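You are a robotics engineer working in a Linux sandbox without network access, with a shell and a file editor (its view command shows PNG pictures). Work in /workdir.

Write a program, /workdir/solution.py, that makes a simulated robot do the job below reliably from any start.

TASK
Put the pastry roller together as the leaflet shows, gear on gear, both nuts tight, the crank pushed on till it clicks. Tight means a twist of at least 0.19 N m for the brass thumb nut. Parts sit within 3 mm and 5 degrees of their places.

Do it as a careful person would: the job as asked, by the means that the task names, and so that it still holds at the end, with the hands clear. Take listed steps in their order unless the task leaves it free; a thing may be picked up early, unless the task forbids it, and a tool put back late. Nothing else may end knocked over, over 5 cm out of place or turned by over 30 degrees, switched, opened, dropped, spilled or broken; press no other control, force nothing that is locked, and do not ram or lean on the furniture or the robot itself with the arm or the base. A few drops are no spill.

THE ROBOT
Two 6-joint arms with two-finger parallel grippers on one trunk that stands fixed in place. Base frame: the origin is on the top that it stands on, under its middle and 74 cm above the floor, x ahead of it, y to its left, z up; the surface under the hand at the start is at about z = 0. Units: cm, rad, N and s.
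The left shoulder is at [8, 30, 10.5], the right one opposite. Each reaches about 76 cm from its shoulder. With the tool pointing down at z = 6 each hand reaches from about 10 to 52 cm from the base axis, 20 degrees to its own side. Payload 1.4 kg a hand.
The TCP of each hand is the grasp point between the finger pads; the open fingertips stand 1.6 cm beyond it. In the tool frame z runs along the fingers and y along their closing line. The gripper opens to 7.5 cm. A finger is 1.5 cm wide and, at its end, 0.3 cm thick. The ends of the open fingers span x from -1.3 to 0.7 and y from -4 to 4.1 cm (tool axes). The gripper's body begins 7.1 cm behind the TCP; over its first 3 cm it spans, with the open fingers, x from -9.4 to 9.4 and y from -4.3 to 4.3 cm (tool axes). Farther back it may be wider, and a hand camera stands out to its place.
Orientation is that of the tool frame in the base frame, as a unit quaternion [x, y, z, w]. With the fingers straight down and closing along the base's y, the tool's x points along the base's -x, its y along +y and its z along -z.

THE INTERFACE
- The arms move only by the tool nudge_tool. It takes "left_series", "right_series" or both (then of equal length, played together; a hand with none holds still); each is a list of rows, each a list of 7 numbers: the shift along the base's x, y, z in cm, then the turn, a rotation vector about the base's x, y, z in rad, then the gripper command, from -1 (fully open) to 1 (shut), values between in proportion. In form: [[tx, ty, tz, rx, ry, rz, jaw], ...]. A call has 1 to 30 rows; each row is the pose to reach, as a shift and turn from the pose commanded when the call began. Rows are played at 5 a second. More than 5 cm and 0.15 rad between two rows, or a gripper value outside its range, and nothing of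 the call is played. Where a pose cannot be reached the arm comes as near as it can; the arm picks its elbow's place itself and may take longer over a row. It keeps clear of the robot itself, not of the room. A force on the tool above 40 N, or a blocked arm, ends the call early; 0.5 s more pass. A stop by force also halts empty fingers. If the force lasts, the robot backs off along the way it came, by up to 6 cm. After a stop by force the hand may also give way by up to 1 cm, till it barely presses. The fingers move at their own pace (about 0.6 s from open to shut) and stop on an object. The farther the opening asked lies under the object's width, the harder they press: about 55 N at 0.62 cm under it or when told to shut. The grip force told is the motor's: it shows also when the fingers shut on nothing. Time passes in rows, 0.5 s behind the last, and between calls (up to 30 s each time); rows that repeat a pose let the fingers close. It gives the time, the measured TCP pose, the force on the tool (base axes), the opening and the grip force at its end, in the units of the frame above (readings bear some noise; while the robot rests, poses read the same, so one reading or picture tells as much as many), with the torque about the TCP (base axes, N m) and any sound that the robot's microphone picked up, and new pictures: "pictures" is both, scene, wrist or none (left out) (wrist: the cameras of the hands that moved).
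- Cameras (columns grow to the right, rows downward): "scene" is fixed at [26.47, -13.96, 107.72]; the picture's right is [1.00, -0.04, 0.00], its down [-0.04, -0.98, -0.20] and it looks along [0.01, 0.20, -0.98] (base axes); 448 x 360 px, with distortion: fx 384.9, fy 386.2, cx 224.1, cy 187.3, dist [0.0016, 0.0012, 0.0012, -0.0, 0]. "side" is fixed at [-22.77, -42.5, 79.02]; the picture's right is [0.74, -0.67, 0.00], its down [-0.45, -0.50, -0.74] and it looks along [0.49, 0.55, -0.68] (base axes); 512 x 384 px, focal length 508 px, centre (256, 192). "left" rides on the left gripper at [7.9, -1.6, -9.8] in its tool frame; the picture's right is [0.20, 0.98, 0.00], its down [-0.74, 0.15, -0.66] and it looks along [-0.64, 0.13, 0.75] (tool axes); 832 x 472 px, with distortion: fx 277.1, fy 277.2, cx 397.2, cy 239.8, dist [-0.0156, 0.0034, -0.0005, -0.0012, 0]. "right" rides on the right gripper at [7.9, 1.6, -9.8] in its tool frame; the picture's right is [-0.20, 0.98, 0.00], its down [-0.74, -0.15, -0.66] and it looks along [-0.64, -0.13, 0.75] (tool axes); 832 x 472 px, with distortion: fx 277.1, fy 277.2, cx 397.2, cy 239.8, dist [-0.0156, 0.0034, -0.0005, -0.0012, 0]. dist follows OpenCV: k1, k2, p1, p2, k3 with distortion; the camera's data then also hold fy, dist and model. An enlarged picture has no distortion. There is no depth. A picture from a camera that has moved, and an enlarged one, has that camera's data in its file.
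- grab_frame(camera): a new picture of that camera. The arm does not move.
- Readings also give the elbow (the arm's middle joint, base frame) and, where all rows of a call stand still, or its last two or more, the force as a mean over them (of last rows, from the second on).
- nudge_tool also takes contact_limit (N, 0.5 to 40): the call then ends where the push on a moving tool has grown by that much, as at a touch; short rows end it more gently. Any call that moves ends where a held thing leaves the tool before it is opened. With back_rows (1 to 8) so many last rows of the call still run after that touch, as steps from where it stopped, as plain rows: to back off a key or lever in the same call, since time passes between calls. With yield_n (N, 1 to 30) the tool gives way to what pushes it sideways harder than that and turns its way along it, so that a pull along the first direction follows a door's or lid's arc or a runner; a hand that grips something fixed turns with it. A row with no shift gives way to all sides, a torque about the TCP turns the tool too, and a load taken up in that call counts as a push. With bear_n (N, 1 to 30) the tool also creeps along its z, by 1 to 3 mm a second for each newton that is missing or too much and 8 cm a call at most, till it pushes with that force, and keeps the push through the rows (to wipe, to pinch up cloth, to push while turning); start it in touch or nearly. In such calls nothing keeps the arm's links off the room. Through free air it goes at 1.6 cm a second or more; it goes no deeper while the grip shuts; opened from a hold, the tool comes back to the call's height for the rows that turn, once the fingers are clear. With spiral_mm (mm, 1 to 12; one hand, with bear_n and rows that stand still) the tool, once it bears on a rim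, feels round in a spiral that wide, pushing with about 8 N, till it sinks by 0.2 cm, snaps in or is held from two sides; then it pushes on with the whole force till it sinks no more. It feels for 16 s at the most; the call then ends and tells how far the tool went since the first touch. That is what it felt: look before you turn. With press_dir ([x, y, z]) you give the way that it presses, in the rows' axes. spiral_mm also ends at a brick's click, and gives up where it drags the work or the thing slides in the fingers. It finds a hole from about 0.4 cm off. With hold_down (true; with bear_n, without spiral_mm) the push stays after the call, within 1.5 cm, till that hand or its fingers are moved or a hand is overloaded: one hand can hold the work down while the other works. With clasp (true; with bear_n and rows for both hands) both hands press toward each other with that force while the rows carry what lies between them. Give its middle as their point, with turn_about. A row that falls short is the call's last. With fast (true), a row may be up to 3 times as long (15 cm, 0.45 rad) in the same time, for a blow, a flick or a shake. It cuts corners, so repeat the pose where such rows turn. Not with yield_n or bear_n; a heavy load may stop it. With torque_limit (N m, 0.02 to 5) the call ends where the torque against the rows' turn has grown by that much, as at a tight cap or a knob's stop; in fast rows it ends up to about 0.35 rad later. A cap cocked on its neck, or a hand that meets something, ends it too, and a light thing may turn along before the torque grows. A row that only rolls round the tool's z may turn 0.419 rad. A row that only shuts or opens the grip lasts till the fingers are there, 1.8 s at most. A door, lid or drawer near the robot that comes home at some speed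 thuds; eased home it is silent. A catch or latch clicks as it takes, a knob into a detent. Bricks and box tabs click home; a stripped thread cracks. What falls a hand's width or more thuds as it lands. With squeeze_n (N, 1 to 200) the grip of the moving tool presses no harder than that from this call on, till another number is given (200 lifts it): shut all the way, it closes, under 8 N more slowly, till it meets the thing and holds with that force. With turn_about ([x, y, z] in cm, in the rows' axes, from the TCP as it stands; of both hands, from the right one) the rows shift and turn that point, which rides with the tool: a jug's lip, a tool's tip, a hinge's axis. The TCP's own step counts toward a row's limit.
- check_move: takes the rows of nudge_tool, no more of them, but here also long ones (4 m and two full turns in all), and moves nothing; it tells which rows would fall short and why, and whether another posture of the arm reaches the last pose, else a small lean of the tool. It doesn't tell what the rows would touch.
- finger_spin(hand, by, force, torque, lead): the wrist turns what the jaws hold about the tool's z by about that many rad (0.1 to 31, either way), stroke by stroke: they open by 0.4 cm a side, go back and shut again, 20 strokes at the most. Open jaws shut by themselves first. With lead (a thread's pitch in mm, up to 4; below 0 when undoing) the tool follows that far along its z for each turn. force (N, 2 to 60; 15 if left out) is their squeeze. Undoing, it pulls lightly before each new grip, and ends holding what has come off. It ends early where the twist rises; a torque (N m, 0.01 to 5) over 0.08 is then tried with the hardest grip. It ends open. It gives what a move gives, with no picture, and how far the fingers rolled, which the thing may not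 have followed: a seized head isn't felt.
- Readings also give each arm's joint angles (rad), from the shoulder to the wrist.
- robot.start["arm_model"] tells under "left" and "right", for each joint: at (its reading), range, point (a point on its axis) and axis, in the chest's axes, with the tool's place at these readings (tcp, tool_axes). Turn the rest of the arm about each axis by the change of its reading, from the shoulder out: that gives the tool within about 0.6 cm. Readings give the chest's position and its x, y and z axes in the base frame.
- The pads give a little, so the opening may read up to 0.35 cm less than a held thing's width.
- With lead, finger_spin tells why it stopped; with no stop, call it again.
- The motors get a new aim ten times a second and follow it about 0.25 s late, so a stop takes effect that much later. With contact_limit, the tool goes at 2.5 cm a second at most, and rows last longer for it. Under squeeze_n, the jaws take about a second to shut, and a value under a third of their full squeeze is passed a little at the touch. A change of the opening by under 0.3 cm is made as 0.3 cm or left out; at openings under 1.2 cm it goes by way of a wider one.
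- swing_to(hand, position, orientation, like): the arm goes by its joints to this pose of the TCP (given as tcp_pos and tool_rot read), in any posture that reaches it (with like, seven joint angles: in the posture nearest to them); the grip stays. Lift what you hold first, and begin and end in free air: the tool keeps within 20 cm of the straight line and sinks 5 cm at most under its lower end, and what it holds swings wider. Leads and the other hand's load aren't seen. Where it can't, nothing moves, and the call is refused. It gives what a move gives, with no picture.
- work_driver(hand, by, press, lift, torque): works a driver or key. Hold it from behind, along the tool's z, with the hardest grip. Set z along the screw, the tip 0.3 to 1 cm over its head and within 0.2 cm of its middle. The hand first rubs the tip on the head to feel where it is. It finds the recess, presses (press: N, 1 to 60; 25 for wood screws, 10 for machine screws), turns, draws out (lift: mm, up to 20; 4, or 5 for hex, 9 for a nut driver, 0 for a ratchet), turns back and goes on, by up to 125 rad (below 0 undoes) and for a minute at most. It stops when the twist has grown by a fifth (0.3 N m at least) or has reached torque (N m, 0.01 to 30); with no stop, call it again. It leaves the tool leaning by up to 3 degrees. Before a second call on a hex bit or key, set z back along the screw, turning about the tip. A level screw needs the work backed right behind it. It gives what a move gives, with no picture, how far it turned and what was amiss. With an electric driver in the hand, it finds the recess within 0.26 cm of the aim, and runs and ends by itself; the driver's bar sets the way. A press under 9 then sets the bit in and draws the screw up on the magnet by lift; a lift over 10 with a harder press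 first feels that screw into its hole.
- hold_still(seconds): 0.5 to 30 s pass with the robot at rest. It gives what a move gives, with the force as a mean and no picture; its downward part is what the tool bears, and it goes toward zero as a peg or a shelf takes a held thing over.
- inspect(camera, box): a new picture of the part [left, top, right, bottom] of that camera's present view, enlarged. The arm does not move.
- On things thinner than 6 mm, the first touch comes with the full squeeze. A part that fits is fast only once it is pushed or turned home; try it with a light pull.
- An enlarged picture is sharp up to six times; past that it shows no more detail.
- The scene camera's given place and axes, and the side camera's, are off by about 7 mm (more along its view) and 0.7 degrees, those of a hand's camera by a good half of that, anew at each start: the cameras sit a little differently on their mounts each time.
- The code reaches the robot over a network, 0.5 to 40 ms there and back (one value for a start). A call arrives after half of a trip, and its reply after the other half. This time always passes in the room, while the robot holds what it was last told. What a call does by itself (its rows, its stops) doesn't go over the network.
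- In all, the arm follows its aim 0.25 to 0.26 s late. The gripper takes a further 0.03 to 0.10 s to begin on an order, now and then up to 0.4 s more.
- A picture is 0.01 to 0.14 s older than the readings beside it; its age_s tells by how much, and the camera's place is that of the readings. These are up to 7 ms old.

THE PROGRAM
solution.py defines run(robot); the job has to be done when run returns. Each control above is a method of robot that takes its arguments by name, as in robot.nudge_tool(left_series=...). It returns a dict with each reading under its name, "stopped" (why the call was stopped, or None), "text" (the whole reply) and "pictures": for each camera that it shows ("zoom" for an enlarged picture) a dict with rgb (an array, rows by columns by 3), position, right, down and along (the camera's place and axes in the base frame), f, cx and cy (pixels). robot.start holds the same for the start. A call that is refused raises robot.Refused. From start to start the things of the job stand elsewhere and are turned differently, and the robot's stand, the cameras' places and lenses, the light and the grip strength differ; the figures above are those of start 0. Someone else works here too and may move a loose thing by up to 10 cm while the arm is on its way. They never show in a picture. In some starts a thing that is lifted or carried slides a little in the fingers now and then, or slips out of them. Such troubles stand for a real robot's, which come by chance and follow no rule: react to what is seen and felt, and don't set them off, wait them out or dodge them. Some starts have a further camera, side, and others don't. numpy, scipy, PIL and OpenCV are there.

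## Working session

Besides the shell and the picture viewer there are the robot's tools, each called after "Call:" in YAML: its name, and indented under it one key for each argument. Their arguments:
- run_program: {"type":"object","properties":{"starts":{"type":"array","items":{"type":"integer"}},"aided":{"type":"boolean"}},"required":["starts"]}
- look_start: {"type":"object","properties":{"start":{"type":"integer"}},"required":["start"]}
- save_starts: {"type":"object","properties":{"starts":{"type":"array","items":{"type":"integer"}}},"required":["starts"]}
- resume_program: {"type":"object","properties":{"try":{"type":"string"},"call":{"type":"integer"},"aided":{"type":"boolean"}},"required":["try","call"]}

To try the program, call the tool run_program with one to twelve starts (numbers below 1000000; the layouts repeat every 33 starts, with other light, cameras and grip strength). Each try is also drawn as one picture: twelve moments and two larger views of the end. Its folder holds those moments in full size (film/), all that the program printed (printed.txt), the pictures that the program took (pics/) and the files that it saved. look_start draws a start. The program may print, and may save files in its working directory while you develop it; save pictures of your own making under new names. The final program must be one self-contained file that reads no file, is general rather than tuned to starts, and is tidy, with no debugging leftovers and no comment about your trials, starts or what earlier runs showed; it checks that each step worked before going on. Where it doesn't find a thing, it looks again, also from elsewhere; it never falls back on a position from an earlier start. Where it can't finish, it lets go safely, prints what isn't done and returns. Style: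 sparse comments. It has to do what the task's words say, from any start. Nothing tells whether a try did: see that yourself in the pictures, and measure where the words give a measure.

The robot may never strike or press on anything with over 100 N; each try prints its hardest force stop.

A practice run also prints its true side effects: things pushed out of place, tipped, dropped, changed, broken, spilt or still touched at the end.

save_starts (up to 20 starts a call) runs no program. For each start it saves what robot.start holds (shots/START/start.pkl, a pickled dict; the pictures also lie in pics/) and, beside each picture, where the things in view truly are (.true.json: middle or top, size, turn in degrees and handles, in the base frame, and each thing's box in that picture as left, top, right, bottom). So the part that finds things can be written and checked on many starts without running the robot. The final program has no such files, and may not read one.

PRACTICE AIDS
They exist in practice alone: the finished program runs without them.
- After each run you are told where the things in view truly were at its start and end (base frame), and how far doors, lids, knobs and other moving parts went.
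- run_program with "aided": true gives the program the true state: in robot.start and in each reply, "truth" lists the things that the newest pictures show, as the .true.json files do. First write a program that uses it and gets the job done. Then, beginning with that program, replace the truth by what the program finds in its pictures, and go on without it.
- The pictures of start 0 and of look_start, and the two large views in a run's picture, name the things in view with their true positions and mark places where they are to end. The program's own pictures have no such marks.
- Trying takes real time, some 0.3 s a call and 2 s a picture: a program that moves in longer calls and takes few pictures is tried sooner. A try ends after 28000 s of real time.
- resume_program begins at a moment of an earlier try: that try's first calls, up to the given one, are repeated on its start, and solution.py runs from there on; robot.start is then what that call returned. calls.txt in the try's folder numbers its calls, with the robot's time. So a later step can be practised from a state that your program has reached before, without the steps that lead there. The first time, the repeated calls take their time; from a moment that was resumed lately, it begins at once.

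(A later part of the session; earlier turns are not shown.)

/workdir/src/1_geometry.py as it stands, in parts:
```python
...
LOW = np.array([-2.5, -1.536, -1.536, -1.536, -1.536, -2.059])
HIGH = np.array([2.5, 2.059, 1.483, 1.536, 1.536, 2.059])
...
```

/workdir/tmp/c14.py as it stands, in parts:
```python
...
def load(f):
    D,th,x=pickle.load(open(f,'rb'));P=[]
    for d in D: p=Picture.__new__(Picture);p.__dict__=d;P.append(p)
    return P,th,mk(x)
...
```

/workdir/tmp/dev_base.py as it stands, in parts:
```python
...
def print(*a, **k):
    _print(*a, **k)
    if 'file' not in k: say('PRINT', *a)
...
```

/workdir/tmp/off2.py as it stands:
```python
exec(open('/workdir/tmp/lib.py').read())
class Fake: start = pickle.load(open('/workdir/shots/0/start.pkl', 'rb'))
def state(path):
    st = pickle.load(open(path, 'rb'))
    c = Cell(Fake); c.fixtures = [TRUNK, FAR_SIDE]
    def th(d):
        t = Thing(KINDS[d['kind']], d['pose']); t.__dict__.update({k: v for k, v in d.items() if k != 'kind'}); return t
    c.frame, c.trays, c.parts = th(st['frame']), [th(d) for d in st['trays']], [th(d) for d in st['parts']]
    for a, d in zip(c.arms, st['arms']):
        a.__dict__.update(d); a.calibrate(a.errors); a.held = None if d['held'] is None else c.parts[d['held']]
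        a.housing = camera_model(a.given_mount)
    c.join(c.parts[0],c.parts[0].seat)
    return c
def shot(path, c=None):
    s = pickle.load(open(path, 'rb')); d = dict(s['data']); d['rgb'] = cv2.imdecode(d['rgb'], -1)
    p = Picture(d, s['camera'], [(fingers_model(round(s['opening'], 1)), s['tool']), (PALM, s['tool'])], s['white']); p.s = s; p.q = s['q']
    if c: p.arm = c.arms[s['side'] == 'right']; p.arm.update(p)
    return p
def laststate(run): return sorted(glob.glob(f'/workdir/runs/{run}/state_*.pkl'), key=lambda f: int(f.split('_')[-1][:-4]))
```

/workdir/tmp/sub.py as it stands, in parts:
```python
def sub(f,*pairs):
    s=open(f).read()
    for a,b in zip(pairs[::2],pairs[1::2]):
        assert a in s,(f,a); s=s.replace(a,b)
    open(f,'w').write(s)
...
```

```bash
cd /workdir; cat src/9_fasten.py; cat src/3_shapes.py
```

```text
# ----------------------------------------------------------- nuts and crank

NUT_HOLD = shift(0, 0, 0.25) @ KINDS['nut'].grips[0]
SEATED_TWIST, TIGHT_TWIST = 0.17, 0.45  # N m as read, with the wrist's own friction


def swing(arm, T):
    """The yaws of the longest clockwise stroke about a nut's seat."""
    yaws = np.arange(360, -360, -4) * DEG
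    good = leeway(arm.joints_for(T @ turn(Z, yaws) @ NUT_HOLD)) > 0.05
    runs = [list(run) for reached, run in itertools.groupby(range(len(yaws)), good.__getitem__) if reached]
    run = max(runs, key=len, default=[])
    if len(run) < 10:
        raise Failed('the hand cannot turn the nut')
    return np.linspace(yaws[run[0]], yaws[run[-1]], len(run) // 5 + 2)


def draw_tight(arm, T, yaws):
    """Turns a seated nut with the full grip until the twist is well over what is asked."""
    arm.jaws(0)
    yaw, felt = yaws[0], [0, 0]
    while yaw > yaws[-1] + 0.2:
        yaw -= np.clip(0.5 * (TIGHT_TWIST - felt[-1]), 0.03, 0.2)
        arm.play(arm.nearest(T @ turn(Z, yaw) @ NUT_HOLD), lead=False)
        felt.append(arm.reading['wrist_torque'][2])
        say('tight', (yaws[0] - yaw) / DEG, arm.reading['wrist_torque'], arm.opening)
        if np.mean(felt[-2:]) > TIGHT_TWIST:
            return True
    return False


def set_on_stud(fitting):
    fitting.enter()
    fitting.arm.line(fitting.tool(fitting.seat.release - 0.3), 0.5)
    say('on stud', fitting.offset())
    fitting.leave(1.1, 2.5)


def tighten(fitting):
    """Runs a nut down with a grip that slips when it seats, and draws it tight."""
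    T, width, arm = fitting.place, fitting.part.kind.width, fitting.arm
    yaws = swing(arm, T)
    back, forth = (arm.nearest(T @ shift(0, 0, z) @ turn(Z, yaws) @ NUT_HOLD) for z in (0, -0.15))
    arm.width = width + 1.1
    arm.travel(arm.nearest(shift(0, 0, 2.5) @ arm.pose_at(back[0])))
    arm.line(arm.pose_at(back[0]), settle=True)
    arm.learn(0.8)
    felt, tight = 0, False
    for _ in range(45):
        if felt < SEATED_TWIST:
            arm.width = width - 0.35
            arm.play([arm.goal, *forth[1:]], fast=True)
            felt = arm.reading['wrist_torque'][2]
            say('stroke', arm.reading['wrist_torque'], arm.reading['finger_force'], arm.opening, arm.miss(), (arm.goal - arm.q)[5])
            if arm.reading['finger_force'] < 1:
                break
        elif (fitting.gauge() or 0) > 0.3:
            felt = 0
        elif tight := draw_tight(arm, T, yaws):
            break
        arm.width = width + 1.1
        arm.play([arm.goal, *back[np.argmin(norm(back - arm.goal))::-1]], fast=True)
    arm.jaws(width + 1.1)
    arm.line(shift(0, 0, 3) @ arm.tool)
    if not tight:
        raise Failed('the nut did not get tight')


def push_on(fitting):
    """Pushes the crank along its axle, harder step by step, until it clicks."""
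    arm, cell = fitting.arm, fitting.cell
    fitting.enter()
    cell.sounds = ''
    arm.line(fitting.tool(0), 0.3)
    for force in range(4, 37, 4):
        arm.play([arm.goal] * 2, fitting.push(force), lead=False)
        say('push', force, fitting.offset(), arm.reading['force'], arm.opening)
        clicked = 'snap' in cell.sounds or 'click' in cell.sounds
        if clicked or fitting.out() < -2.5:
            break
    arm.play([arm.goal] * 2)
    if not clicked:
        arm.line(fitting.tool(fitting.seat.depth + 1), 0.5)
        raise Failed('the crank did not click')
    fitting.leave(1.2, 4)


# ------------------------------------------------------------------ the job

def withdraw(arm):
    """Takes a hand straight up, out of whatever it was doing."""
    arm.trim = np.zeros(6)
    arm.play(arm.q)
    if not arm.held and arm.opening < 2:
        arm.jaws(2)
    arm.line(shift(0, 0, np.clip(21 - arm.tool[2, 3], 0, 10)) @ arm.tool, 1.5, settle=True)
    arm.forget_aim()


def recover(cell):
    """Frees the hands after a mishap and finds out anew where things are."""
    for arm in cell.arms:
        if norm(arm.goal - arm.parked) > 0.1:
            withdraw(arm)
    cell.find_frame()
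    for arm in cell.arms:
        if arm.held:
            put_aside(cell, arm)


def mount(cell, seat):
    name, fitting = seat.kind.name, None
    insert, allowed = {'nut': (set_on_stud, seat.depth), 'crank': (push_on, 0.45)}.get(name, (Fitting.set_in, 0.3))
    for attempt in range(8):
        try:
            if attempt:
                recover(cell)
            if fitting is None or fitting.part.seat is None:
                fitting = fetch(cell, seat)
                insert(fitting)
            fitting.check(allowed)
            if name == 'nut':
                tighten(fitting)
                cell.find_frame()
            return
        except Failed as trouble:
            print(f'Mishap: {trouble}.')
    raise Failed(f'the {name} could not be mounted')


def run(robot):
    cell, left = Cell(robot), list(SEATS)
    try:
        cell.survey()
        move_frame(cell)
        while left:
            mount(cell, left[0])
            left.pop(0)
        print('The pastry roller is put together.')
    except Failed as trouble:
        print(f'Stopped: {trouble}. Not done: {", ".join(seat.kind.name for seat in left)}.')
    for arm in cell.arms:
        try:
            if left:
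                withdraw(arm)
            if arm.held:
                put_aside(cell, arm)
            arm.park()
        except Failed as trouble:
            print(f'The {arm.side} hand stays where it is: {trouble}.')


# The frame's own axes: x toward the crank, y away from the feed table.
CHEEK, SLOT, POST_TOP, STUD_TOP, STUD = 8.5, 2.0, 12.9, 15.35, 4.5
FEET, TRAY_FLOOR = 0.3, 0.4


def frame_model():
    m = Model(0.3, 'green').box((-10.5, 10.5), (-7, 7), (0, 1.2))
    for side in (-1, 1):
        x = side * CHEEK
        m.box((x - 0.8, x + 0.8), (-1.4, 5.4), (1, 5.9))
        m.rod((x, -0.5, 12.5), (x, -0.5, 14.2), 0.29, 'steel').rod((x, STUD, 12.5), (x, STUD, 15.3), 0.28, 'steel')
        for k in (-1, 1):
            m.box((x - 0.8, x + 0.8), (SLOT + 1.3 * k, SLOT + 3.4 * k), (5.8, POST_TOP))
            m.box((5 * side + 0.26 * k, 5 * side + 0.63 * k), (-6.37, -1.63), (1, 2.23))
            m.box((5 * side - 0.63, 5 * side + 0.63), (2 * k - 4, 2.37 * k - 4), (1, 2.23))
    return m.done(0.04)


def block_model(colour, height, notch):
    m = Model(0.12, colour)
    for xs, y in (((-1.35, -0.86), 1.7), ((-0.87, 0.87), 1.26), ((0.86, 1.35), 1.7)):
        m.box(xs, (-y, y), (0, height - notch))
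        for k in (-1, 1) if notch else ():
            m.box(xs, (0.56 * k, y * k), (height - notch - 0.01, height))
    return m.done(0.02)


def roller_model(end):
    m = Model(0.25, 'steel').rod((-6.85, 0, 0), (6.85, 0, 0), 1.8).rod((-7.05, 0, 0), (7.05, 0, 0), 1.6)
    return m.rod((-11.02, 0, 0), (end, 0, 0), 0.49).rod((-11, 0, 0), (-10.2, 0, 0), 1.85, 'black').done()


def crank_model():
    m = Model(0.12, 'green').rod((0, 0, 0), (2.35, 0, 0), 1.1).box((1.77, 2.27), (0, 4.95), (-0.62, 0.62))
    m.rod((2.82, 4.41, 0), (6.63, 4.41, 0), 1.1, 'wood').rod((2.43, 4.41, 0), (7.04, 4.41, 0), 0.7, 'wood')
    return m.ring(0 * X, -X, 0.68).done()


def tray_model(length, width):
    m = Model(0.8, 'steel').box((-length, length), (-width, width), (0, TRAY_FLOOR))
    for k in (-1, 1):
        m.box((k * length, k * (length - 0.6)), (-width, width), (0.1, 1.2))
        m.box((-length, length), (k * width, k * (width - 0.6)), (0.1, 1.2))
    return m.done()


@functools.cache
def fingers_model(opening):
    """Both fingers in the tool's frame."""
    m = Model(0.3, 'black', halo=0.12, contour=True)
    cuts = ((1.6, (-0.61, 0.62), (0, 0.27)), (-1.09, (-2.93, 0.62), (0.065, 0.76)),
            (-4, (-4.78, 0.64), (0.135, 1.95)), (-7.1, (-9.3, 0.72), (0.2, 3.1)))
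    for side in (-1, 1):
        faces = [[(x, side * (opening / 2 + y), z) for x in xs for y in ys] for z, xs, ys in cuts]
        for near, far in zip(faces, faces[1:]):
            m.convex(near + far)
    m.done()
    m.edges = m.edges[m.edges[:, 2] > -3.8]
    return m


def camera_model(mount):
    m = Model(0.8).rod((-3, 0, -12), mount[:3, 3] - 1.2 * mount[:3, 2], 0.6)
    return m.convex(apply(mount, np.array(list(itertools.product((-1.4, 1.4), (-1.4, 1.4), (-2.7, 0)))))).done()


PALM = Model(0.8, halo=0.4).box((-9.4, 1), (-4.3, 4.3), (-8.8, -7.1)).box((-9.2, -6), (-2, 2), (-11.2, -8))
PALM.rod((-4.4, 0, -8), (-4.4, 0, -20), 3.3).box((-9.4, 1), (-4.3, 4.3), (-7.2, -6.25)).done()
FRAME = frame_model()
BEARING = block_model('brass', 1.8, 1.12)
SPACER = block_model('black', 3.8, 1.1)
PRESSURE = block_model('red', 1.44, 0)
CAP = Model(0.12, 'green').box((-0.9, 0.9), (-3.5, 3.5), (0, 1.1))
CAP.ring(2.5 * Y + 1.1 * Z, Z, 0.37).ring(-2.5 * Y + 1.1 * Z, Z, 0.37).done(0.01)
NUT = Model(0.1, 'brass').rod((0, 0, 0.5), (0, 0, 1.6), 1.275).rod((0, 0, 0), (0, 0, 0.6), 0.7)
NUT.ring(1.6 * Z, Z, 0.33).done()
LONG_ROLLER, SHORT_ROLLER = roller_model(12.4), roller_model(10.0)
AXLE_END = Model(0.1).rod((10.4, 0, 0), (12.4, 0, 0), 0.49).done()
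FEED_TABLE = Model(0.2).box((-6, 6), (-2.1, 2.1), (6.5, 7.5), 'grey')
FEED_TABLE.box((-5.2, -4.8), (-1.93, 1.93), (0, 6.6)).box((4.8, 5.2), (-1.93, 1.93), (0, 6.6)).done(0.01)
CRANK = crank_model()
ARM_LINKS = {0: Model(1.5).rod((0, 0, 0), (0, 0, 14), 5).done(),
             1: Model(1.5).rod((0, 0, 0), (0, 0, 29), 4.2).done(),
             2: Model(1.5).rod((1, 0, 6), (26.5, 0, 6), 3.8).rod((0, 0, -2), (3, 0, 8), 5).done(),
             3: Model(1.2).rod((7.4, 0, -3.4), (7.4, 0, 6.5), 3.3).rod((0, 0, 0), (7.4, 0, 3), 3.6).done()}
TRUNK = Model(1.5).rod((0.5, 0, 0), (0.5, 0, 6), 4.8).rod((0.5, 0, 6), (-20, 0, 60), 2.5)
TRUNK.box((2.3, 9.7), (20, 40), (0, 2)).box((2.3, 9.7), (-40, -20), (0, 2)).done()
FAR_SIDE = Model(3).convex([(x, y, z) for x, z in ((50, 0), (70, 0), (68, 28)) for y in (-70, 70)]).done()
UNSEEN = Model(3).box((17, 70), (-70, 70), (0, 16)).box((47, 70), (-70, 70), (0, 26)).done()


def turns(axis, degrees):
    return turn(axis, np.array(degrees) * DEG)


def grips(yaws, spot, leans=range(-30, 31, 10)):
    """Tool poses from above. spot: where the fingertips pinch, toward the camera and up."""
    return np.array([turn(Z, yaw * DEG) @ shift(-spot[0], 0, spot[1]) @ turn(Y, np.pi + lean * DEG) @ shift(0, 0, -1)
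                     for yaw in yaws for lean in leans])


def pinches(point, axis, width, shallow=0.0):
    """Tool poses all round a closing axis through a point, each with the width between the fingers."""
    angles = np.add.outer(range(0, 360, 90), (-38, -20, 0, 20, 38)).ravel()
    first = pose(np.array([np.cross(axis, spokes(axis, 1)[0]), axis, spokes(axis, 1)[0]]).T, point)
    tools = first @ turns(Y, angles) @ turns(Z, (0, 180))[:, None] @ shift(0, 0, -1 - shallow)
    return [(tool, width) for tool in np.vstack(tools)]


def resting(model, poses):
    """The poses, each raised or lowered till the model stands on z = 0."""
    return shift(-apply(poses, np.vstack(model.corners))[..., 2].min(-1)[..., None] * Z) @ poses


class Kind:
    """A sort of thing. anchor: a point of a telling colour; period: of its turn about z; rests: how it lies."""

    def __init__(self, name, model, colour, anchor, step, period, rests=(0,)):
        self.name, self.model, self.colour, self.anchor, self.step = name, model, colour, anchor, step
        self.period, self.rests, self.falls = period, resting(model, turns(X, rests)), []

    def handled(self, width, grips, twins, weight=0.3):
        """width: between the fingers; twins: turns that leave it as good in its seat."""
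        self.width, self.grips, self.twins, self.weight = width, grips, twins, weight
        return self

    def tipping(self, about_x, about_y, *pinches):
        """How else it can lie after a fall, and how it can be taken then."""
        self.falls = [resting(self.model, turn(axis, angle * DEG))
                      for axis, angles in ((X, about_x), (Y, about_y)) for angle in angles]
        self.pinches, self.spans = map(np.array, zip(*itertools.chain(*pinches)))
        return self

    def apart(self, A, B):
        """About how far the surface moves from one pose to the other, symmetry aside."""
        M = inv(A) @ B
        swing = abs((heading(M) + self.period / 2) % self.period - self.period / 2) if self.period else 0
        return norm(apply(M, self.model.centre[None])[0] - self.model.centre) + self.model.radius * (
            swing + norm(M[:3, 2] - Z))


class Thing:
    def __init__(self, kind, T, score=0.0):
        self.kind, self.model, self.pose, self.score = kind, kind.model, T, score
        self.seat, self.lost = None, False

    @property
    def centre(self):
        return apply(self.pose, self.model.centre[None])[0]

    @property
    def points(self):
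        return apply(self.pose, self.model.points)

    @property
    def tipped(self):
        return len(self.kind.falls) > 0 and self.pose[2, 2] < 0.9

    def covers(self, spots, margin=0.3):
        """Whether spots lie within its footprint."""
        sides = ConvexHull(self.points[:, :2]).equations
        return (spots[..., :2] @ sides[:, :2].T + sides[:, 2]).max(-1) < margin


def block_kind(name, model, colour, anchor, spot, middle, shallow, falls=(90, 180)):
    return Kind(name, model, colour, anchor, 0.4, np.pi).handled(2.7, grips((90, 270), spot), HALF_TURNS).tipping(
        falls, (90,), pinches(middle * Z, X, 2.7, shallow), pinches(middle * Z, Y, 3.4, shallow))


def roller_kind(name, model):
    holds = np.vstack([grips((0, 180), (ahead, -0.4), range(-20, 21, 10)) for ahead in (0, 2.8)])
    return Kind(name, model, 'black', (-10.6, 0, 0.8), 0.5, 2 * np.pi).handled(
        3.6, holds, turns(X, range(-30, 31, 10)), 3)


HALF_TURNS = turns(Z, (0, 180))
KINDS = {kind.name: kind for kind in (
    Kind('frame', FRAME, 'green', (0, 0, 1.2), 1.2, 2 * np.pi),
    Kind('narrow tray', tray_model(15, 11), 'steel', (0, 0, 0.4), 1.5, np.pi),
    Kind('wide tray', tray_model(15, 14), 'steel', (0, 0, 0.4), 1.5, np.pi),
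    block_kind('bearing', BEARING, 'brass', (0, 0.9, 1.4), (0.63, 1.1), 0.9, 0.3),
    block_kind('spacer', SPACER, 'black', (0, 0, 2.5), (0.2, 2.3), 1.6, 0),
    block_kind('pressure block', PRESSURE, 'red', (0, 0, 1.1), (0.1, 1.25), 0.72, 0.5, (90,)),
    roller_kind('long roller', LONG_ROLLER),
    roller_kind('short roller', SHORT_ROLLER),
    Kind('feed table', FEED_TABLE, 'grey', (0, 0, 7.3), 0.8, np.pi)
    .handled(4.2, np.vstack([grips((0, 180), (ahead, 6.3)) for ahead in (0, 2.5)]), HALF_TURNS, 1)
    .tipping((91.5, 180), (), *[pinches((0, y, 7), Z, 1.0) for y in (-0.8, 0.8)],
             *[pinches((x, 0, 1.5), X, 0.4) for x in (-5, 5)]),
    Kind('cap', CAP, 'green', (0, 0, 0.9), 0.4, np.pi)
    .handled(1.8, grips((90, 270), (0.1, 0.95)), HALF_TURNS)
    .tipping((), (90,), pinches(0.55 * Z, Y, 7.0, 0.65), pinches(0.55 * Z, X, 1.8, 0.65)),
    Kind('nut', NUT, 'brass', (0.7, 0, 1.3), 0.3, 0)
    .handled(2.56, grips(range(0, 360, 30), (0, 0.9), [-14]), turns(Z, range(0, 360, 15)))
    .tipping((40, 90, 180), (), *[pinches(1.05 * Z, axis, 2.56, 0.55) for axis in rot(np.outer((0, 1, 2), Z)) @ X]),
    Kind('crank', CRANK, 'green', (1.2, 0, 0.5), 0.4, 2 * np.pi, (0, 180))
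    .handled(2.2, np.vstack(shift(4.7, 4.4, 0) @ turns(X, (0, 180))[:, None] @ grips((0, 180), (0, 0))),
             turns(X, range(0, 360, 15))))}


class Seat:
    """A part's place in the frame's axes. It enters depth cm out, and the fingers fit in as far as release cm out."""

    def __init__(self, name, place, depth, release=0.0, out=Z):
        self.kind, self.pose, self.depth, self.release = KINDS[name], shift(place), depth, release
        self.out, self.wait = out, 3.4 if self.kind.width == 2.7 else 1.5


def pair(name, y, z, entry, release=0.0):
    return [Seat(name, (side * CHEEK, y, z), entry - z, release) for side in (-1, 1)]


SEATS = [Seat('feed table', (0, -4, 1.2), 1.03), *pair('bearing', SLOT, 5.9, POST_TOP, 1.8),
         Seat('long roller', (0, SLOT, 7.07), POST_TOP + 0.5 - 7.07), *pair('spacer', SLOT, 7.7, POST_TOP),
         Seat('short roller', (0, SLOT, 10.9), POST_TOP + 0.5 - 10.9), *pair('pressure block', SLOT, 11.5, POST_TOP, 0.8),
         *pair('cap', SLOT, 12.94, STUD_TOP), *pair('nut', STUD, 14.04, STUD_TOP, 0.55),
         Seat('crank', (10.7, SLOT, 7.07), 1.6, out=X)]
```

```bash
cd /workdir; cat > tmp/q1.py <<'E'
from off2 import *
import pickle
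for f in sorted(glob.glob('/workdir/runs/031_start*')):
    ls=laststate(f.split('/')[-1])
    st=pickle.load(open(ls[0],'rb'))
    mx={'left':[], 'right':[]}
    for g in sorted(glob.glob(f+'/shots/*.pkl')):
        d=pickle.load(open(g,'rb')); mx[d['side']].append(d['q'])
    print(f.split('/')[-1],*[(a['errors'][3:6], np.max(mx[s],0)[3].round(3)) for a,s in zip(st['arms'],mx)])
s=pickle.load(open('/workdir/shots/28/start.pkl','rb'))
m=s['arm_model']['right']; print(str(m)[:900])
E
cd tmp; python q1.py; cd ..; grep -n "leeway\|HIGH\|LOW" src/*.py
```

```text
031_start12 (array([ 0.036,  0.006, -0.02 ]), np.float64(1.447)) (array([-0.013, -0.014,  0.028]), np.float64(1.499))
031_start16 (array([ 0.042,  0.026, -0.078]), np.float64(1.5)) (array([-0.034,  0.056, -0.011]), np.float64(1.435))
031_start17 (array([ 0.021, -0.011, -0.007]), np.float64(1.495)) (array([ 0.062,  0.001, -0.029]), np.float64(1.449))
031_start19 (array([ 0.002, -0.004,  0.021]), np.float64(1.505)) (array([ 0.016, -0.001,  0.023]), np.float64(1.476))
031_start20 (array([ 0.101, -0.017,  0.042]), np.float64(1.454)) (array([0.023, 0.039, 0.046]), np.float64(1.502))
031_start23 (array([ 0.04 , -0.015, -0.062]), np.float64(1.492)) (array([0.037, 0.015, 0.04 ]), np.float64(1.527))
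031_start27 (array([-0.023, -0.012, -0.024]), np.float64(1.441)) (array([ 0.038, -0.029,  0.028]), np.float64(1.477))
031_start28 (array([-0.021, -0.027, -0.017]), np.float64(1.494)) (array([0.118, 0.012, 0.047]), np.float64(1.437))
031_start30 (array([ 0.012, -0.007, -0.   ]), np.float64(1.498)) (array([0.004, 0.012, 0.012]), np.float64(1.427))
031_start33 (array([-0.004,  0.043,  0.019]), np.float64(1.501)) (array([-0.023,  0.005,  0.001]), np.float64(1.434))
031_start47 (array([-0.008, -0.025,  0.067]), np.float64(1.498)) (array([0.052, 0.024, 0.076]), np.float64(1.478))
031_start57 (array([-0.061, -0.046, -0.074]), np.float64(1.499)) (array([-0.027, -0.004, -0.033]), np.float64(1.406))
{'at': [0.011, 0.42569, 0.0, 1.28718, 1.42157, 1.56102, 0.00716], 'range': [[-2.58309, 3.01942], [-1.53589, 2.05949], [0.0, 0.0], [0.03491, 3.05433], [-1.53589, 1.53589], [0.03491, 3.10669], [-2.05949, 2.05949]], 'point': [[6.0, -30.0, -4.09], [8.0, -29.98, 0.0], [8.0, -29.98, 0.0], [18.9, -29.86, 24.05], [44.0, -29.58, 26.52], [48.0, -29.54, 19.15], [44.08, -29.55, 15.59]], 'axis': [[0.0, 0.0, 1.0], [-0.0109, 0.9999, 0.0], [0.0, 0.0, 0.0], [-0.0109, 0.9999, 0.0], [-0.0109, 0.9999, 0.0], [-0.9999, -0.0109, -0.0072], [0.0071, 0.0098, -0.9999]], 'slides': [False, False, False, False, False, False, False], 'tcp': [39.77, -29.44, 2.46], 'tool_axes': [[-1.0, -0.0038, -0.0071], [-0.0038, 0.9999, 0.0098], [0.0071, 0.0098, -0.9999]]}
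src/1_geometry.py:119:LOW = np.array([-2.5, -1.536, -1.536, -1.536, -1.536, -2.059])
src/1_geometry.py:120:HIGH = np.array([2.5, 2.059, 1.483, 1.536, 1.536, 2.059])
src/1_geometry.py:174:def leeway(q):
src/1_geometry.py:176:    return np.minimum(q - LOW, HIGH - q).min(-1)
src/5_arm.py:57:            q = np.clip(self.joints_for(T), LOW + 0.04, HIGH - 0.04)
src/5_arm.py:114:        aims = np.clip(aims, LOW + 0.003, HIGH - 0.003)
src/7_frame.py:95:            count = np.argmin(np.r_[(leeway(q) > 0.1) & (arm.gaps(q, 7.5, [cell.frame]) > 1), False])
src/7_frame.py:97:                choices.append((count + np.minimum(leeway(q[:count]), 0.3).min() - 0.4 * norm(grip[:2, 2]),
src/8_parts.py:10:    slack = np.minimum.reduce([leeway(q), q[..., 2] + 1.05, 1.25 - np.abs(q[..., 4])]).min(0)
src/8_parts.py:263:        gaps = np.where(leeway(q) > 0, self.arm.gaps(q, self.part.kind.width + 0.7, load=False), -1)
src/8_parts.py:264:        say('lowest', gaps, leeway(q).min())
src/9_fasten.py:12:    good = leeway(arm.joints_for(T @ turn(Z, yaws) @ NUT_HOLD)) > 0.05
```

```bash
cd /workdir; cat tmp/show.sh; grep -n "PRINT" runs/031_start*/log.txt | cut -c1-200; grep -h "caught" runs/031_start*/log.txt | cut -c1-120
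```

```text
#!/bin/sh
awk -v a="$2" -v b="$3" '{n=substr($1,2)+0} n>=a&&n<=b' /workdir/runs/$1/log.txt | grep -v "${5:-learn}" | sed 's/array(//g; s/np.float64//g; s/^\[\([0-9]*\) [0-9]*s [0-9]*\]/\1/; s/  */ /g' | uniq | cut -c1-${4:-170}
runs/031_start12/log.txt:375:[482 1152s 1644] PRINT Mishap: the nut slipped from the fingers.
runs/031_start12/log.txt:465:[636 1492s 2150] PRINT The pastry roller is put together.
runs/031_start16/log.txt:293:[341 855s 1260] PRINT Mishap: no hand can bring the cap to its place.
runs/031_start16/log.txt:301:[357 901s 1304] PRINT Mishap: the cap is not where it was.
runs/031_start16/log.txt:443:[595 1356s 2053] PRINT The pastry roller is put together.
runs/031_start17/log.txt:436:[568 1307s 1990] PRINT The pastry roller is put together.
runs/031_start19/log.txt:245:[320 816s 1086] PRINT Mishap: the fingers did not close on the pressure block.
runs/031_start19/log.txt:253:[340 878s 1141] PRINT Mishap: the pressure block is not where it was.
runs/031_start19/log.txt:261:[360 937s 1197] PRINT Mishap: the pressure block is not where it was.
runs/031_start19/log.txt:495:[690 1607s 2245] PRINT The pastry roller is put together.
runs/031_start20/log.txt:444:[587 1327s 1939] PRINT The pastry roller is put together.
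runs/031_start23/log.txt:65:[118 370s 539] PRINT Mishap: the bearing is not where it was.
runs/031_start23/log.txt:447:[581 1350s 2024] PRINT The pastry roller is put together.
runs/031_start27/log.txt:173:[194 526s 748] PRINT Mishap: the short roller is not where it was.
runs/031_start27/log.txt:420:[520 1172s 1843] PRINT The pastry roller is put together.
runs/031_start28/log.txt:111:[198 666s 882] PRINT Stopped: the frame could not be brought within reach. Not done: feed table, bearing, bearing, long roller, spacer, spacer, short roller, pressure bloc
runs/031_start30/log.txt:462:[580 1352s 2004] PRINT The pastry roller is put together.
runs/031_start33/log.txt:155:[266 710s 915] PRINT Mishap: the long roller is not where it was.
runs/031_start33/log.txt:500:[694 1617s 2192] PRINT The pastry roller is put together.
runs/031_start47/log.txt:201:[300 804s 1135] PRINT Mishap: the spacer is not where it was.
runs/031_start47/log.txt:501:[688 1602s 2304] PRINT The pastry roller is put together.
runs/031_start57/log.txt:462:[591 1426s 2010] PRINT The pastry roller is put together.
[405 1012s 1348] caught 0.10286041016378673 [ 0.11  0.02  0.56 -0.08  0.1   0.54  0.14 -0.02  0.53]
[524 1273s 1768] caught 0.10564838249255738 [ 0.15 -0.02  0.54 -0.02  0.02  0.55 -0.11 -0.04  0.51]
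[408 1019s 1452] caught 0.13385000398235214 [ 0.07  0.    0.53 -0.09 -0.18  0.61  0.18 -0.08  0.52]
[498 1181s 1750] caught 0.13090706088791196 [ 0.22  0.08  0.58  0.03 -0.18  0.53  0.2   0.    0.53]
[373 921s 1290] caught 0.14607098237805502 [-0.11 -0.19  0.45  0.08 -0.29  0.46  0.18 -0.19  0.63]
[459 1086s 1625] caught 0.10310503011787253 [ 0.18  0.03  0.48 -0.04 -0.08  0.48  0.16 -0.    0.48]
[488 1225s 1551] caught 0.12683887237077343 [-0.25 -0.    0.61 -0.07 -0.09  0.44 -0.01 -0.08  0.45]
[579 1394s 1879] caught 0.13518121041577955 [ 0.23  0.03  0.56 -0.04 -0.12  0.59  0.14 -0.13  0.49]
[391 951s 1299] caught 0.09363598103733062 [-0.15 -0.02  0.49  0.09 -0.05  0.51 -0.06  0.01  0.48]
[479 1115s 1613] caught 0.10655495374697194 [-0.04  0.09  0.54  0.16 -0.05  0.49 -0.02  0.08  0.52]
[389 990s 1334] caught 0.11820850682688822 [ 0.13 -0.12  0.52 -0.12 -0.14  0.49  0.15 -0.16  0.49]
[472 1139s 1676] caught 0.16674221567311756 [-0.05 -0.05  0.72 -0.07 -0.18  0.73  0.2   0.01  0.52]
[326 809s 1126] caught 0.11405909535061222 [-0.13 -0.04  0.5   0.14 -0.03  0.44 -0.07  0.02  0.45]
[410 963s 1443] caught 0.12440007582485858 [-0.14  0.09  0.56  0.07 -0.08  0.58  0.1  -0.08  0.54]
[382 972s 1314] caught 0.10719325018898218 [ 0.09 -0.04  0.52 -0.14  0.08  0.52  0.04 -0.03  0.49]
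[475 1147s 1669] caught 0.1685565240883472 [ 0.18 -0.02  0.65 -0.16  0.01  0.71  0.07 -0.06  0.48]
[492 1237s 1573] caught 0.0908393564586827 [-0.09  0.    0.5   0.05 -0.08  0.48  0.11 -0.14  0.5 ]
[582 1404s 1852] caught 0.15676859496914944 [-0.1   0.04  0.7  -0.1  -0.07  0.48  0.14 -0.07  0.5 ]
[482 1218s 1663] caught 0.09736783047399045 [ 0.16 -0.14  0.49 -0.08 -0.15  0.5   0.11 -0.18  0.48]
[571 1383s 1955] caught 0.11752493912262585 [ 0.07 -0.03  0.5  -0.19 -0.16  0.5   0.02 -0.12  0.55]
[434 1062s 1421] caught 0.08367998198083877 [-0.09  0.05  0.51 -0.06 -0.03  0.51  0.07 -0.1   0.49]
[504 1222s 1714] caught 0.14607148471936382 [-0.03 -0.04  0.73 -0.03 -0.12  0.51  0.17 -0.1   0.49]
```

```bash
cd /workdir; cat tmp/sub.py; cat > tmp/ed.py <<'E'
from sub import *
sub('1_geometry', '''

def leeway(q):
    """How far the joints are from their nearest limit."""
    return np.minimum(q - LOW, HIGH - q).min(-1)
''', '')
E
cat src/2_model.py | head -170
```

```text
def sub(f,*pairs):
    s=open(f).read()
    for a,b in zip(pairs[::2],pairs[1::2]):
        assert a in s,(f,a); s=s.replace(a,b)
    open(f,'w').write(s)
def cut(f,a,b,new):
    s=open(f).read();i=s.index(a);j=s.index(b,i) if b else len(s);open(f,'w').write(s[:i]+new+s[j:])


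# ------------------------------------------------------------------ shapes

DIRECTIONS = unit(np.array([p for p in itertools.product(np.linspace(-1, 1, 6), repeat=3) if np.abs(p).max() == 1]))


class Model:
    """A union of convex solids with sampled edges and surface, for seeing and for keeping clear."""

    def __init__(self, spacing, colour=None, halo=0.05, contour=False):
        self.spacing, self.colour, self.halo, self.contour, self.bevel = spacing, colour, halo, contour, 0.0
        self.solids, self.corners, self.edges, self.skin, self.colours = [], [], [], [], []

    def _line(self, a, b, n1, n2, radius=0.0):
        n = int(norm(b - a) / self.spacing + 1.37)
        points = a + (np.arange(n)[:, None] + 0.5) / n * (b - a)
        self.edges.append(np.hstack([points, np.tile(np.r_[unit(b - a), n1, n2, radius], (n, 1))]))

    def _solid(self, corners, colour):
        hull = ConvexHull(corners)
        planes = hull.equations[np.unique(hull.equations.round(4) + 0.0, axis=0, return_index=True)[1]]
        self.solids.append(planes)
        self.corners.append(corners)
        triangles = corners[hull.simplices]
        area = norm(np.cross(triangles[:, 1] - triangles[:, 0], triangles[:, 2] - triangles[:, 0])) / 2
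        random = np.random.default_rng(len(self.solids))
        picks = random.choice(len(area), int(area.sum() / (2.5 * self.spacing) ** 2) + 4, p=area / area.sum())
        points = np.einsum('nk,nkd->nd', random.dirichlet(np.ones(3), len(picks)), triangles[picks])
        self.skin.append(np.hstack([points, hull.equations[picks, :3]]))
        self.colours += [colour or self.colour or ''] * len(picks)
        return planes

    def convex(self, corners, colour=None):
        corners = np.array(corners, float)
        planes = self._solid(corners, colour)
        on = np.abs(corners @ planes[:, :3].T + planes[:, 3]) < 1e-5
        for i, j in itertools.combinations(range(len(planes)), 2):
            ends = corners[on[:, i] & on[:, j]]
            if len(ends) > 1 and planes[i, :3] @ planes[j, :3] < 0.97:
                self._line(ends[0], ends[-1], planes[i, :3], planes[j, :3])
        return self

    def box(self, xs, ys, zs, colour=None):
        return self.convex(list(itertools.product(xs, ys, zs)), colour)

    def ring(self, centre, normal, radius, hole=True):
        n = int(2 * np.pi * radius / self.spacing + 10.37)
        out = spokes(normal, n)
        normal = np.tile(normal, (n, 1))
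        self.edges.append(np.c_[centre + radius * out, np.cross(normal, out), normal,
                                normal if hole else out, np.zeros(n)])
        return self

    def rod(self, a, b, radius, colour=None):
        a, b = np.array(a, float), np.array(b, float)
        axis = unit(b - a)
        self._solid(np.vstack([end + radius * spokes(axis, 16) for end in (a, b)]), colour)
        for end, side in ((a, -1), (b, 1)):
            self.ring(end, side * axis, radius, hole=False)
            self._line(a, b, 0 * axis, 0 * axis, side * radius)
        return self

    def add(self, other, T, play=False):
        """Adds another model; of one with play along x, only those edges that run along x."""
        R = T[:3, :3].T
        self.solids += [planes @ inv(T) for planes in other.solids]
        self.corners += [apply(T, corners) for corners in other.corners]
        edges = other.edges[np.abs(other.edges[:, 3]) > 0.999] if play else other.edges
        edges = thinned(edges, int(len(edges) * other.spacing / self.spacing / (1 + 1.5 * play)))
        self.edges.append(np.c_[apply(T, edges[:, :3]), edges[:, 3:12] @ np.kron(AXES, R), edges[:, 12]])
        self.skin.append(np.c_[apply(T, other.skin[:, :3]), other.skin[:, 3:] @ R])
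        self.colours, self.bevel = [*self.colours, *other.colours], max(self.bevel, other.bevel)
        return self

    def gathered(self):
        self.planes, self.edges, self.skin = map(np.vstack, (self.solids, self.edges, self.skin))
        self.firsts, self.colours = np.cumsum([0] + [len(s) for s in self.solids[:-1]]), np.array(self.colours)
        points = np.vstack([self.edges[self.edges[:, 12] == 0, :3], self.skin[:, :3]])
        self.low, self.high = points.min(0), points.max(0)
        self.centre, self.radius = (self.low + self.high) / 2, norm(self.high - self.low) / 2
        self.points = points[np.unique(np.round(points / max(0.5, self.spacing)), axis=0, return_index=True)[1]]
        return self

    def done(self, bevel=0.0):
        """Drops the samples that lie within the union and draws sharp edges in by the bevel."""
        edges, self.bevel = self.gathered().edges, bevel
        point, n1, n2 = edges[:, :3], edges[:, 6:9], edges[:, 9:12]
        keep = np.ones(len(edges), bool)
        for a, b in ((n1, n2), (n2, n1)):
            beyond = unit(b - a * np.sum(a * b, 1, keepdims=True))
            keep &= self.distance(point + 0.03 * beyond - 0.002 * a) > 0
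            keep &= self.distance(point + 0.03 * a) > 0
        sharp = np.sum(n1 * n2, 1) < 0.999
        edges[sharp, :3] -= bevel * (n1 + n2)[sharp]
        outside = self.distance(self.skin[:, :3] + 0.02 * self.skin[:, 3:]) > 0
        self.edges, self.skin, self.colours = edges[keep | ~sharp | (edges[:, 12] != 0)], self.skin[outside], self.colours[outside]
        return self.gathered()

    def probes(self):
        """Some edge points and some skin points, each with the DIRECTIONS from which it is in sight."""
        eyes = self.centre + (10 + 2 * self.radius) * DIRECTIONS
        edges, skin = thinned(self.edges, 600), thinned(self.skin, 300)
        open_edges = [~self.hides(eye, outline(edges, eye)[0], -0.03 - self.bevel) for eye in eyes]
        open_skin = [~self.hides(eye, skin[:, :3], -0.03) for eye in eyes]
        return (edges, np.transpose(open_edges)), (skin, thinned(self.colours, 300), np.transpose(open_skin))

    def distance(self, points):
        heights = (some @ self.planes[:, :3].T + self.planes[:, 3] for some in batches(points, 4000))
        return np.concatenate([np.maximum.reduceat(h, self.firsts, -1).min(-1) for h in heights])

    def hides(self, eye, points, grow):
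        """Whether the line of sight to each point passes through the model."""
        start = self.planes[:, :3] @ eye + self.planes[:, 3] - grow
        rate = (points - eye) @ self.planes[:, :3].T + 1e-9
        crossing = -start / rate
        enter = np.maximum.reduceat(np.where(rate < 0, crossing, 0), self.firsts, -1)
        leave = np.minimum.reduceat(np.where(rate > 0, crossing, 1), self.firsts, -1)
        return (np.maximum(enter, 0) < np.minimum(leave, 1)).any(-1)


def spokes(axis, n):
    first = unit(np.cross(axis, AXES[np.argmin(np.abs(axis))]))
    return rot(np.outer(np.arange(n) * 2 * np.pi / n, axis)) @ first


def outline(edges, eyes, contour=False):
    """Edge points as seen from each eye, and whether they face it."""
    point, tangent, radius = edges[:, :3], edges[:, 3:6], edges[:, 12:]
    view = eyes[..., None, :] - point
    across = view - tangent * np.sum(view * tangent, -1, keepdims=True)
    away = norm(across)[..., None] + 1e-6
    lean = np.clip(radius / away, -1, 1)
    point = point + radius / away * (lean * across + np.sqrt(1 - lean ** 2) * np.cross(tangent, across))
    one, other = np.sum(view * edges[:, 6:9], -1) > 0, np.sum(view * edges[:, 9:12], -1) > 0
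    return point, (one ^ other if contour else one | other) | (radius[:, 0] != 0)


def depth_into(model, points, most):
    """For each set of points, the least distance to a model, up to most."""
    near = np.all((points > model.low - most) & (points < model.high + most), -1)
    distances = np.full(near.shape, float(most))
    if near.any():
        distances[near] = np.minimum(model.distance(points[near]), most)
    return distances.min(-1)


def clearance(movers, obstacles, most=2.0, floor=True):
    """For each pose of the movers (model, poses), the gap to the obstacles (model, pose) and the table."""
    gaps = np.full(len(movers[0][1]), float(most))
    for model, poses in movers:
        centres = apply(poses, model.centre[None])[:, 0]
        if floor:
            gaps = np.minimum(gaps, (model.points @ poses[:, 2, :3].T + poses[:, 2, 3]).min(0))
        for other, T in obstacles:
            close = (other.distance(apply(inv(T), centres)) < model.radius + most) & (gaps > -0.3)
            for near in batches(np.flatnonzero(close), 100):
                M = inv(T) @ poses[near]
                gaps[near] = np.minimum.reduce([gaps[near], depth_into(other, apply(M, model.points), most),
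                                                depth_into(model, apply(inv(M), other.points), most)])
    return gaps
```

```bash
cd /workdir; tmp/show.sh 031_start16 325 385 260; echo; tmp/show.sh 031_start19 312 385 260; echo; tmp/show.sh 031_start12 472 510 260
```

```text
326 gripped 1.72 [ 0.01 -0.05 -0.01]
327 see_held 0.15 0.79 [ 0.01 -0.04 0.05 0.01 -0.45 -0.12] 160
328 lowest [0.17 0.17 0.17 0.17 0.17 0.17 0.17 0.17 0.17 0.17] 0.4569203348187112
332 see_held 0.09666666666666666 0.77 [-0. 0.02 0. -0.14 0.28 0.05] 155
332 see_frame [(0.45), (0.44)] [ 0.22 0.13 -0.04 0.6 -0.2 0.55]
332 lowest [0.16 0.16 0.16 0.16 0.16 0.16 0.16 0.16 0.16 0.16] 0.4521514820681667
334 see_held 0.043333333333333335 0.77 [ 0. -0. 0. -0.03 -0.07 0.02] 157
334 see_frame [(0.52)] [-0.06 -0.05 -0.01 -0.5 0.24 0.21]
336 before [ 0.02 -0.01 2.68]
337 after [-0.05 -0.05 1.73] [2.6, -1.7, 1.4]
337 lowest [0.16 0.16 0.16 0.16 0.16 0.16 0.16 0.16 0.16 0.16] 0.45759609419699476
337 seated 0.0
338 after [-0.06 -0.04 0.04] [1.8, -1.3, 1.4]
341 gauge cap 0.76 [ 0.03 0.09 0.11 1.21 -1.02 0.55] [0.01 0.07 0.01]
341 saved SEAT 10
341 PRINT Mishap: no hand can bring the cap to its place.
342 ALL ler frame [24.8, 5.6, 7.8] y6 t0; s bearing [33.0, 8.5, 7.1] y-173 t0; s bearing [16.2, 6.6, 7.1] y-174 t0; cer block [33.1, 8.5, 9.9] y6 t0; cer block [16.1, 6.6, 9.9] y-174 t0; ure block [33.1, 8.6, 12.5] y-174 t0; ure block [16.1, 6.6, 12.5] y-173 t
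342 saved mishap
346 see_frame [(0.48), (0.47)] [ 0.02 0.02 0.01 0.63 -0.09 -0.14]
350 found cap [([41.49, 43.65, 1.07]), [0., 0., 1.]), 1.8), ([41.49, 43.65, 1.07]), [0., 0., 1.]), 1.8), ([41.49, 43.65, 1.07]), [0., 0., 1.]), 1.8), ([41.49, 43.65, 1.07]), [0., 0., 1.]), 1.79), ([41.49, 43.65, 1.07]), [0., 0., 1.]), 1.79)]
355 found cap [([41.42, 43.74, 0.9 ]), [0. , 0.1, 1. ]), 1.56), ([41.46, 43.74, 1.07]), [0., 0., 1.]), 1.53), ([41.46, 43.74, 1.07]), [0., 0., 1.]), 1.53), ([41.46, 43.74, 1.07]), [0., 0., 1.]), 1.52), ([41.46, 43.74, 1.07]), [0., 0., 1.]), 1.51)]
355 FETCH cap left [0. 0.44 1.89] [-0. -0.34 -0.94] [0. 0. 0.] False
357 confirm cap 0.01 0.16 [ 0.57 0. 0. -0. -0.01 -0.12]
357 PRINT Mishap: the cap is not where it was.
358 ALL ler frame [24.8, 5.6, 7.8] y6 t0; s bearing [33.0, 8.5, 7.1] y-173 t0; s bearing [16.2, 6.6, 7.1] y-174 t0; cer block [33.1, 8.5, 9.9] y6 t0; cer block [16.1, 6.6, 9.9] y-174 t0; ure block [33.1, 8.6, 12.5] y-174 t0; ure block [16.1, 6.6, 12.5] y-173 t
358 saved mishap
362 see_frame [(0.61), (0.61)] [-0.1 0.07 0.02 0.06 0.24 -0.13]
368 found cap [([34.04, 41.36, 1.05]), [ 0., -0., 1.]), 1.96), ([34.04, 41.36, 1.05]), [ 0., -0., 1.]), 1.96), ([34.04, 41.36, 1.05]), [ 0., -0., 1.]), 1.96), ([34.03, 41.36, 1.05]), [ 0., -0., 1.]), 1.96), ([34.03, 41.36, 1.05]), [-0., -0., 1.]), 1.96)]
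372 found cap [([34.05, 41.29, 1.16]), [0., 0., 1.]), 1.67), ([34.05, 41.29, 1.16]), [0., 0., 1.]), 1.67), ([34.05, 41.29, 1.16]), [0., 0., 1.]), 1.67), ([34.05, 41.29, 1.16]), [0., 0., 1.]), 1.67), ([34.05, 41.29, 1.16]), [0., 0., 1.]), 1.67)]
372 FETCH cap left [0. 0.44 1.89] [-0. -0.34 -0.94] [0. 0. 0.] False
374 confirm cap 0.78 1.01 [ 0.02 0.01 -0.02 -0.01 -0. -0. ]
376 gripped 1.72 [-0.04 -0.04 -0.04]
377 see_held 0.15 0.72 [-0.01 -0.04 -0.02 -0.8 0.03 0.03] 145
378 lowest [0.24 0.24 0.24 0.24 0.24 0.24 0.24 0.24 0.24 0.24] 0.3632080064455925
382 see_held 0.09666666666666666 0.8 [ 0. -0.04 -0.02 -0.02 0.23 -0.01] 160
382 see_frame [(0.5), (0.51)] [ 0.01 -0.18 -0.02 -0.43 -0.08 -0.16]
382 lowest [0.27 0.27 0.27 0.27 0.27 0.27 0.27 0.27 0.27 0.27] 0.3736857053290086
384 see_held 0.043333333333333335 0.78 [ 0. -0.01 -0. -0.05 -0.02 0.02] 156
384 see_frame [(0.54)] [ 0.06 -0.01 0.01 -0.01 -0.02 0.29]
385 before [-0.01 0. 2.67]

313 FETCH pressure block right [0. 0.07 2.23] [-0. -0.17 -0.98] [ 0. 0. 180.] False
317 confirm pressure block 0.4 0.63 [-0.25 -0.13 0.09 -0. -0. 0.04]
319 gripped 2.95 [-0.05 -0.16 -0.1 ]
320 PRINT Mishap: the fingers did not close on the pressure block.
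321 ALL ler frame [28.1, 10.9, 7.8] y41 t0; s bearing [20.3, 6.8, 7.1] y-139 t0; s bearing [33.2, 17.9, 7.1] y-140 t0; cer block [33.2, 17.9, 9.9] y41 t0; cer block [20.3, 6.8, 9.9] y-139 t0; ure block [24.0, 30.6, 1.1] y-90 t0; ure block [21.3, -10.1, 1.6] y1
321 saved mishap
327 see_frame [(0.47), (0.47)] [-0.05 0.08 -0.36 0.61 0.08 0.01]
333 found pressure block [([21.36, -9.93, 0.96]), [-0., 0., 1.]), 1.09), ([21.36, -9.94, 0.97]), [-0., 0., 1.]), 1.09), ([21.36, -9.94, 0.97]), [-0., 0., 1.]), 1.09), ([21.3 , -9.77, 1.74]), [-1., 0., 0.]), 0.92), ([21.31, -9.8 , 1.76]), [-1., 0., 0.]), 0.92)]
338 found pressure block [([ 21.4 , -10.27, 1.48]), [ 0., -0., 1.]), 0.98), ([ 21.38, -10.31, 1.74]), [-0.1, -0. , 1. ]), 0.91), ([21.68, -9.98, 2.04]), [ 0.1, 1. , -0.1]), 0.89), ([21.67, -9.98, 2.03]), [-0.1, 1. , 0. ]), 0.88), ([ 21.07, -10.08, 2. ]), [ 0.1
338 FETCH pressure block right [-0. -0.07 2.23] [ 0. 0.17 -0.98] [0. 0. 0.] False
340 confirm pressure block 0.22 0.6 [0.24 0.16 0.04 0. 0. 0.01]
340 PRINT Mishap: the pressure block is not where it was.
341 ALL ler frame [28.1, 10.9, 7.8] y41 t0; s bearing [20.3, 6.8, 7.1] y-139 t0; s bearing [33.2, 17.9, 7.1] y-140 t0; cer block [33.2, 17.9, 9.9] y41 t0; cer block [20.3, 6.8, 9.9] y-139 t0; ure block [24.0, 30.6, 1.1] y-90 t0; ure block [21.3, -10.1, 1.6] y1
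341 saved mishap
347 see_frame [(0.54), (0.54)] [ 0.07 -0.03 -0.1 0.16 -0.01 -0.1 ]
353 found pressure block [([ 21.56, -10.09, 1.51]), [-0., 0., 1.]), 0.93), ([ 21.56, -10.1 , 1.41]), [-0., -0., 1.]), 0.91), ([ 21.55, -10.1 , 1.45]), [0., 0., 1.]), 0.91), ([ 21.37, -10.13, 1.75]), [-0., 1., -0.]), 0.82), ([ 21.35, -10.13, 1.77]), [ 0., 1., -
358 found pressure block [([ 21.37, -10.28, 1.3 ]), [0.2, 0.1, 1. ]), 0.9), ([ 21.34, -10.32, 1.16]), [ 0.1, -0. , 1. ]), 0.84), ([ 21.56, -10.5 , 1.91]), [-1. , 0. , 0.1]), 0.83), ([ 21.13, -10.57, 0.92]), [ 0., -0., 1.]), 0.81), ([21.16, -9.62, 2.44]), [-0.2
358 FETCH pressure block right [0. 0.44 2.19] [-0. -0.34 -0.94] [ 0. 0. 180.] False
360 confirm pressure block 0.22 0.65 [ 0.34 -0.24 -0.33 0.01 0.01 0.05]
360 PRINT Mishap: the pressure block is not where it was.
361 ALL ler frame [28.1, 10.9, 7.8] y41 t0; s bearing [20.3, 6.8, 7.1] y-139 t0; s bearing [33.2, 17.9, 7.1] y-140 t0; cer block [33.2, 17.9, 9.9] y41 t0; cer block [20.3, 6.8, 9.9] y-139 t0; ure block [24.0, 30.6, 1.1] y-90 t0; ure block [21.3, -10.1, 1.6] y1
361 saved mishap
367 see_frame [(0.52), (0.52)] [-0.2 0.1 -0.3 0.73 -0.32 -0.09]
374 found pressure block [([ 21.12, -10.16, 1.14]), [0., 0., 1.]), 0.98), ([ 21.13, -10.17, 1.14]), [-0., -0., 1.]), 0.97), ([ 21.28, -11.05, 2.06]), [-1., -0., 0.]), 0.96), ([ 21.16, -10.8 , 1.84]), [-1., -0., -0.]), 0.87), ([ 21.16, -10.79, 1.83]), [-1., -0.
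378 found pressure block [([ 21.21, -10.23, 1.29]), [-0.2, -0. , 1. ]), 1.06), ([ 21.22, -10.18, 1.44]), [-0.2, -0.1, 1. ]), 1.01), ([ 21.23, -10.51, 1.49]), [-1. , 0. , 0.1]), 1.01), ([21.04, -9.45, 2.25]), [-1. , -0. , 0.1]), 1.0), ([ 21.21, -10.35, 1.48]), 
378 FETCH pressure block right [-0. -0.07 2.23] [ 0. 0.17 -0.98] [0. 0. 0.] False
380 confirm pressure block 0.4 0.59 [-0.01 -0.08 0.19 -0. 0. 0.01]
382 gripped 2.67 [0.03 0.05 0.14]
383 see_held 0.15 0.34 [-0.02 0.07 0.15 2.82 3.73 1.06] 67
383 see_held 0.3 0.32 [-0.01 0.05 0.11 2.36 3.09 0.82] 63
383 see_held 0.6 0.27 [ 0.07 0.36 0.51 21.94 -0.07 -0.25] 44
384 lowest [-0.32 -0.31 -0.28 -0.23 -0.07 0.08 0.24 0.41 0.57 0.68] 0.12787059957187097

475 see_frame [(0.48), (0.48)] [ 0.19 0.08 0.09 0.31 -0.42 -0.06]
475 saved SEAT 12
475 FETCH nut right [-0.21 -0.12 1.87] [ 0.21 0.12 -0.97] [ -0. -0. -120.] False
477 confirm nut 0.56 1.0 [-0. 0.46 -0.24 0. 0. 0.01]
480 gripped 2.46 [-0.05 -0.01 0.12]
481 see_held 0.15 0.76 [-0.07 -0.05 0.13 -0.09 0.15 -0. ] 96
482 note 7 2.1 ['stopped in row 6 (right hand): the held thing left the tool; the commanded pose is now the measured one'] {'stopped in row 6 (right hand)': 'the held thing left the tool; the commanded pose is now the measured one'}
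482 ! nudge_tool stopped in row 6 (right hand): the held thing left the tool; the commanded pose is now the measured one []
482 PRINT Mishap: the nut slipped from the fingers.
483 ALL ler frame [35.8, -17.4, 7.8] y126 t0; s bearing [39.2, -25.5, 7.1] y-54 t0; s bearing [29.2, -11.6, 7.1] y-54 t0; cer block [39.2, -25.6, 9.9] y-54 t0; cer block [29.2, -11.7, 9.9] y-54 t0; ure block [39.2, -25.5, 12.5] y-54 t0; ure block [29.2, -11.7,
483 saved mishap
489 see_frame [(0.51), (0.51)] [-0.11 -0.08 0.04 -0.49 -0.08 -0.41]
496 found nut [([43.85, 0.86, 0.98]), [-0., 0., 1.]), 1.76), ([43.86, 0.86, 0.98]), [-0., 0., 1.]), 1.75), ([43.86, 0.86, 0.98]), [-0., 0., 1.]), 1.74), ([43.87, 0.85, 1.47]), [-0., -0., -1.]), 1.5), ([44.06, 0.72, 1.14]), [ 0., 0., -1.]), 1.37)]
502 found nut [([43.72, 0.83, 1.11]), [ 0., -0., 1.]), 1.61), ([43.71, 0.83, 1.11]), [0., 0., 1.]), 1.61), ([43.71, 0.83, 1.11]), [0., 0., 1.]), 1.6), ([43.84, 0.74, 1.1 ]), [-0.1, 0.3, 0.9]), 1.43), ([43.71, 0.83, 1.61]), [ 0., -0., -1.]), 1.36)]
502 FETCH nut right [-0.24 0. 1.87] [ 0.24 0. -0.97] [ -0. -0. -90.] False
506 confirm nut 0.59 1.05 [ 0.17 0.33 -0.09 0. 0. 0.03]
510 gripped 2.46 [-0.05 -0.01 0.15]
```

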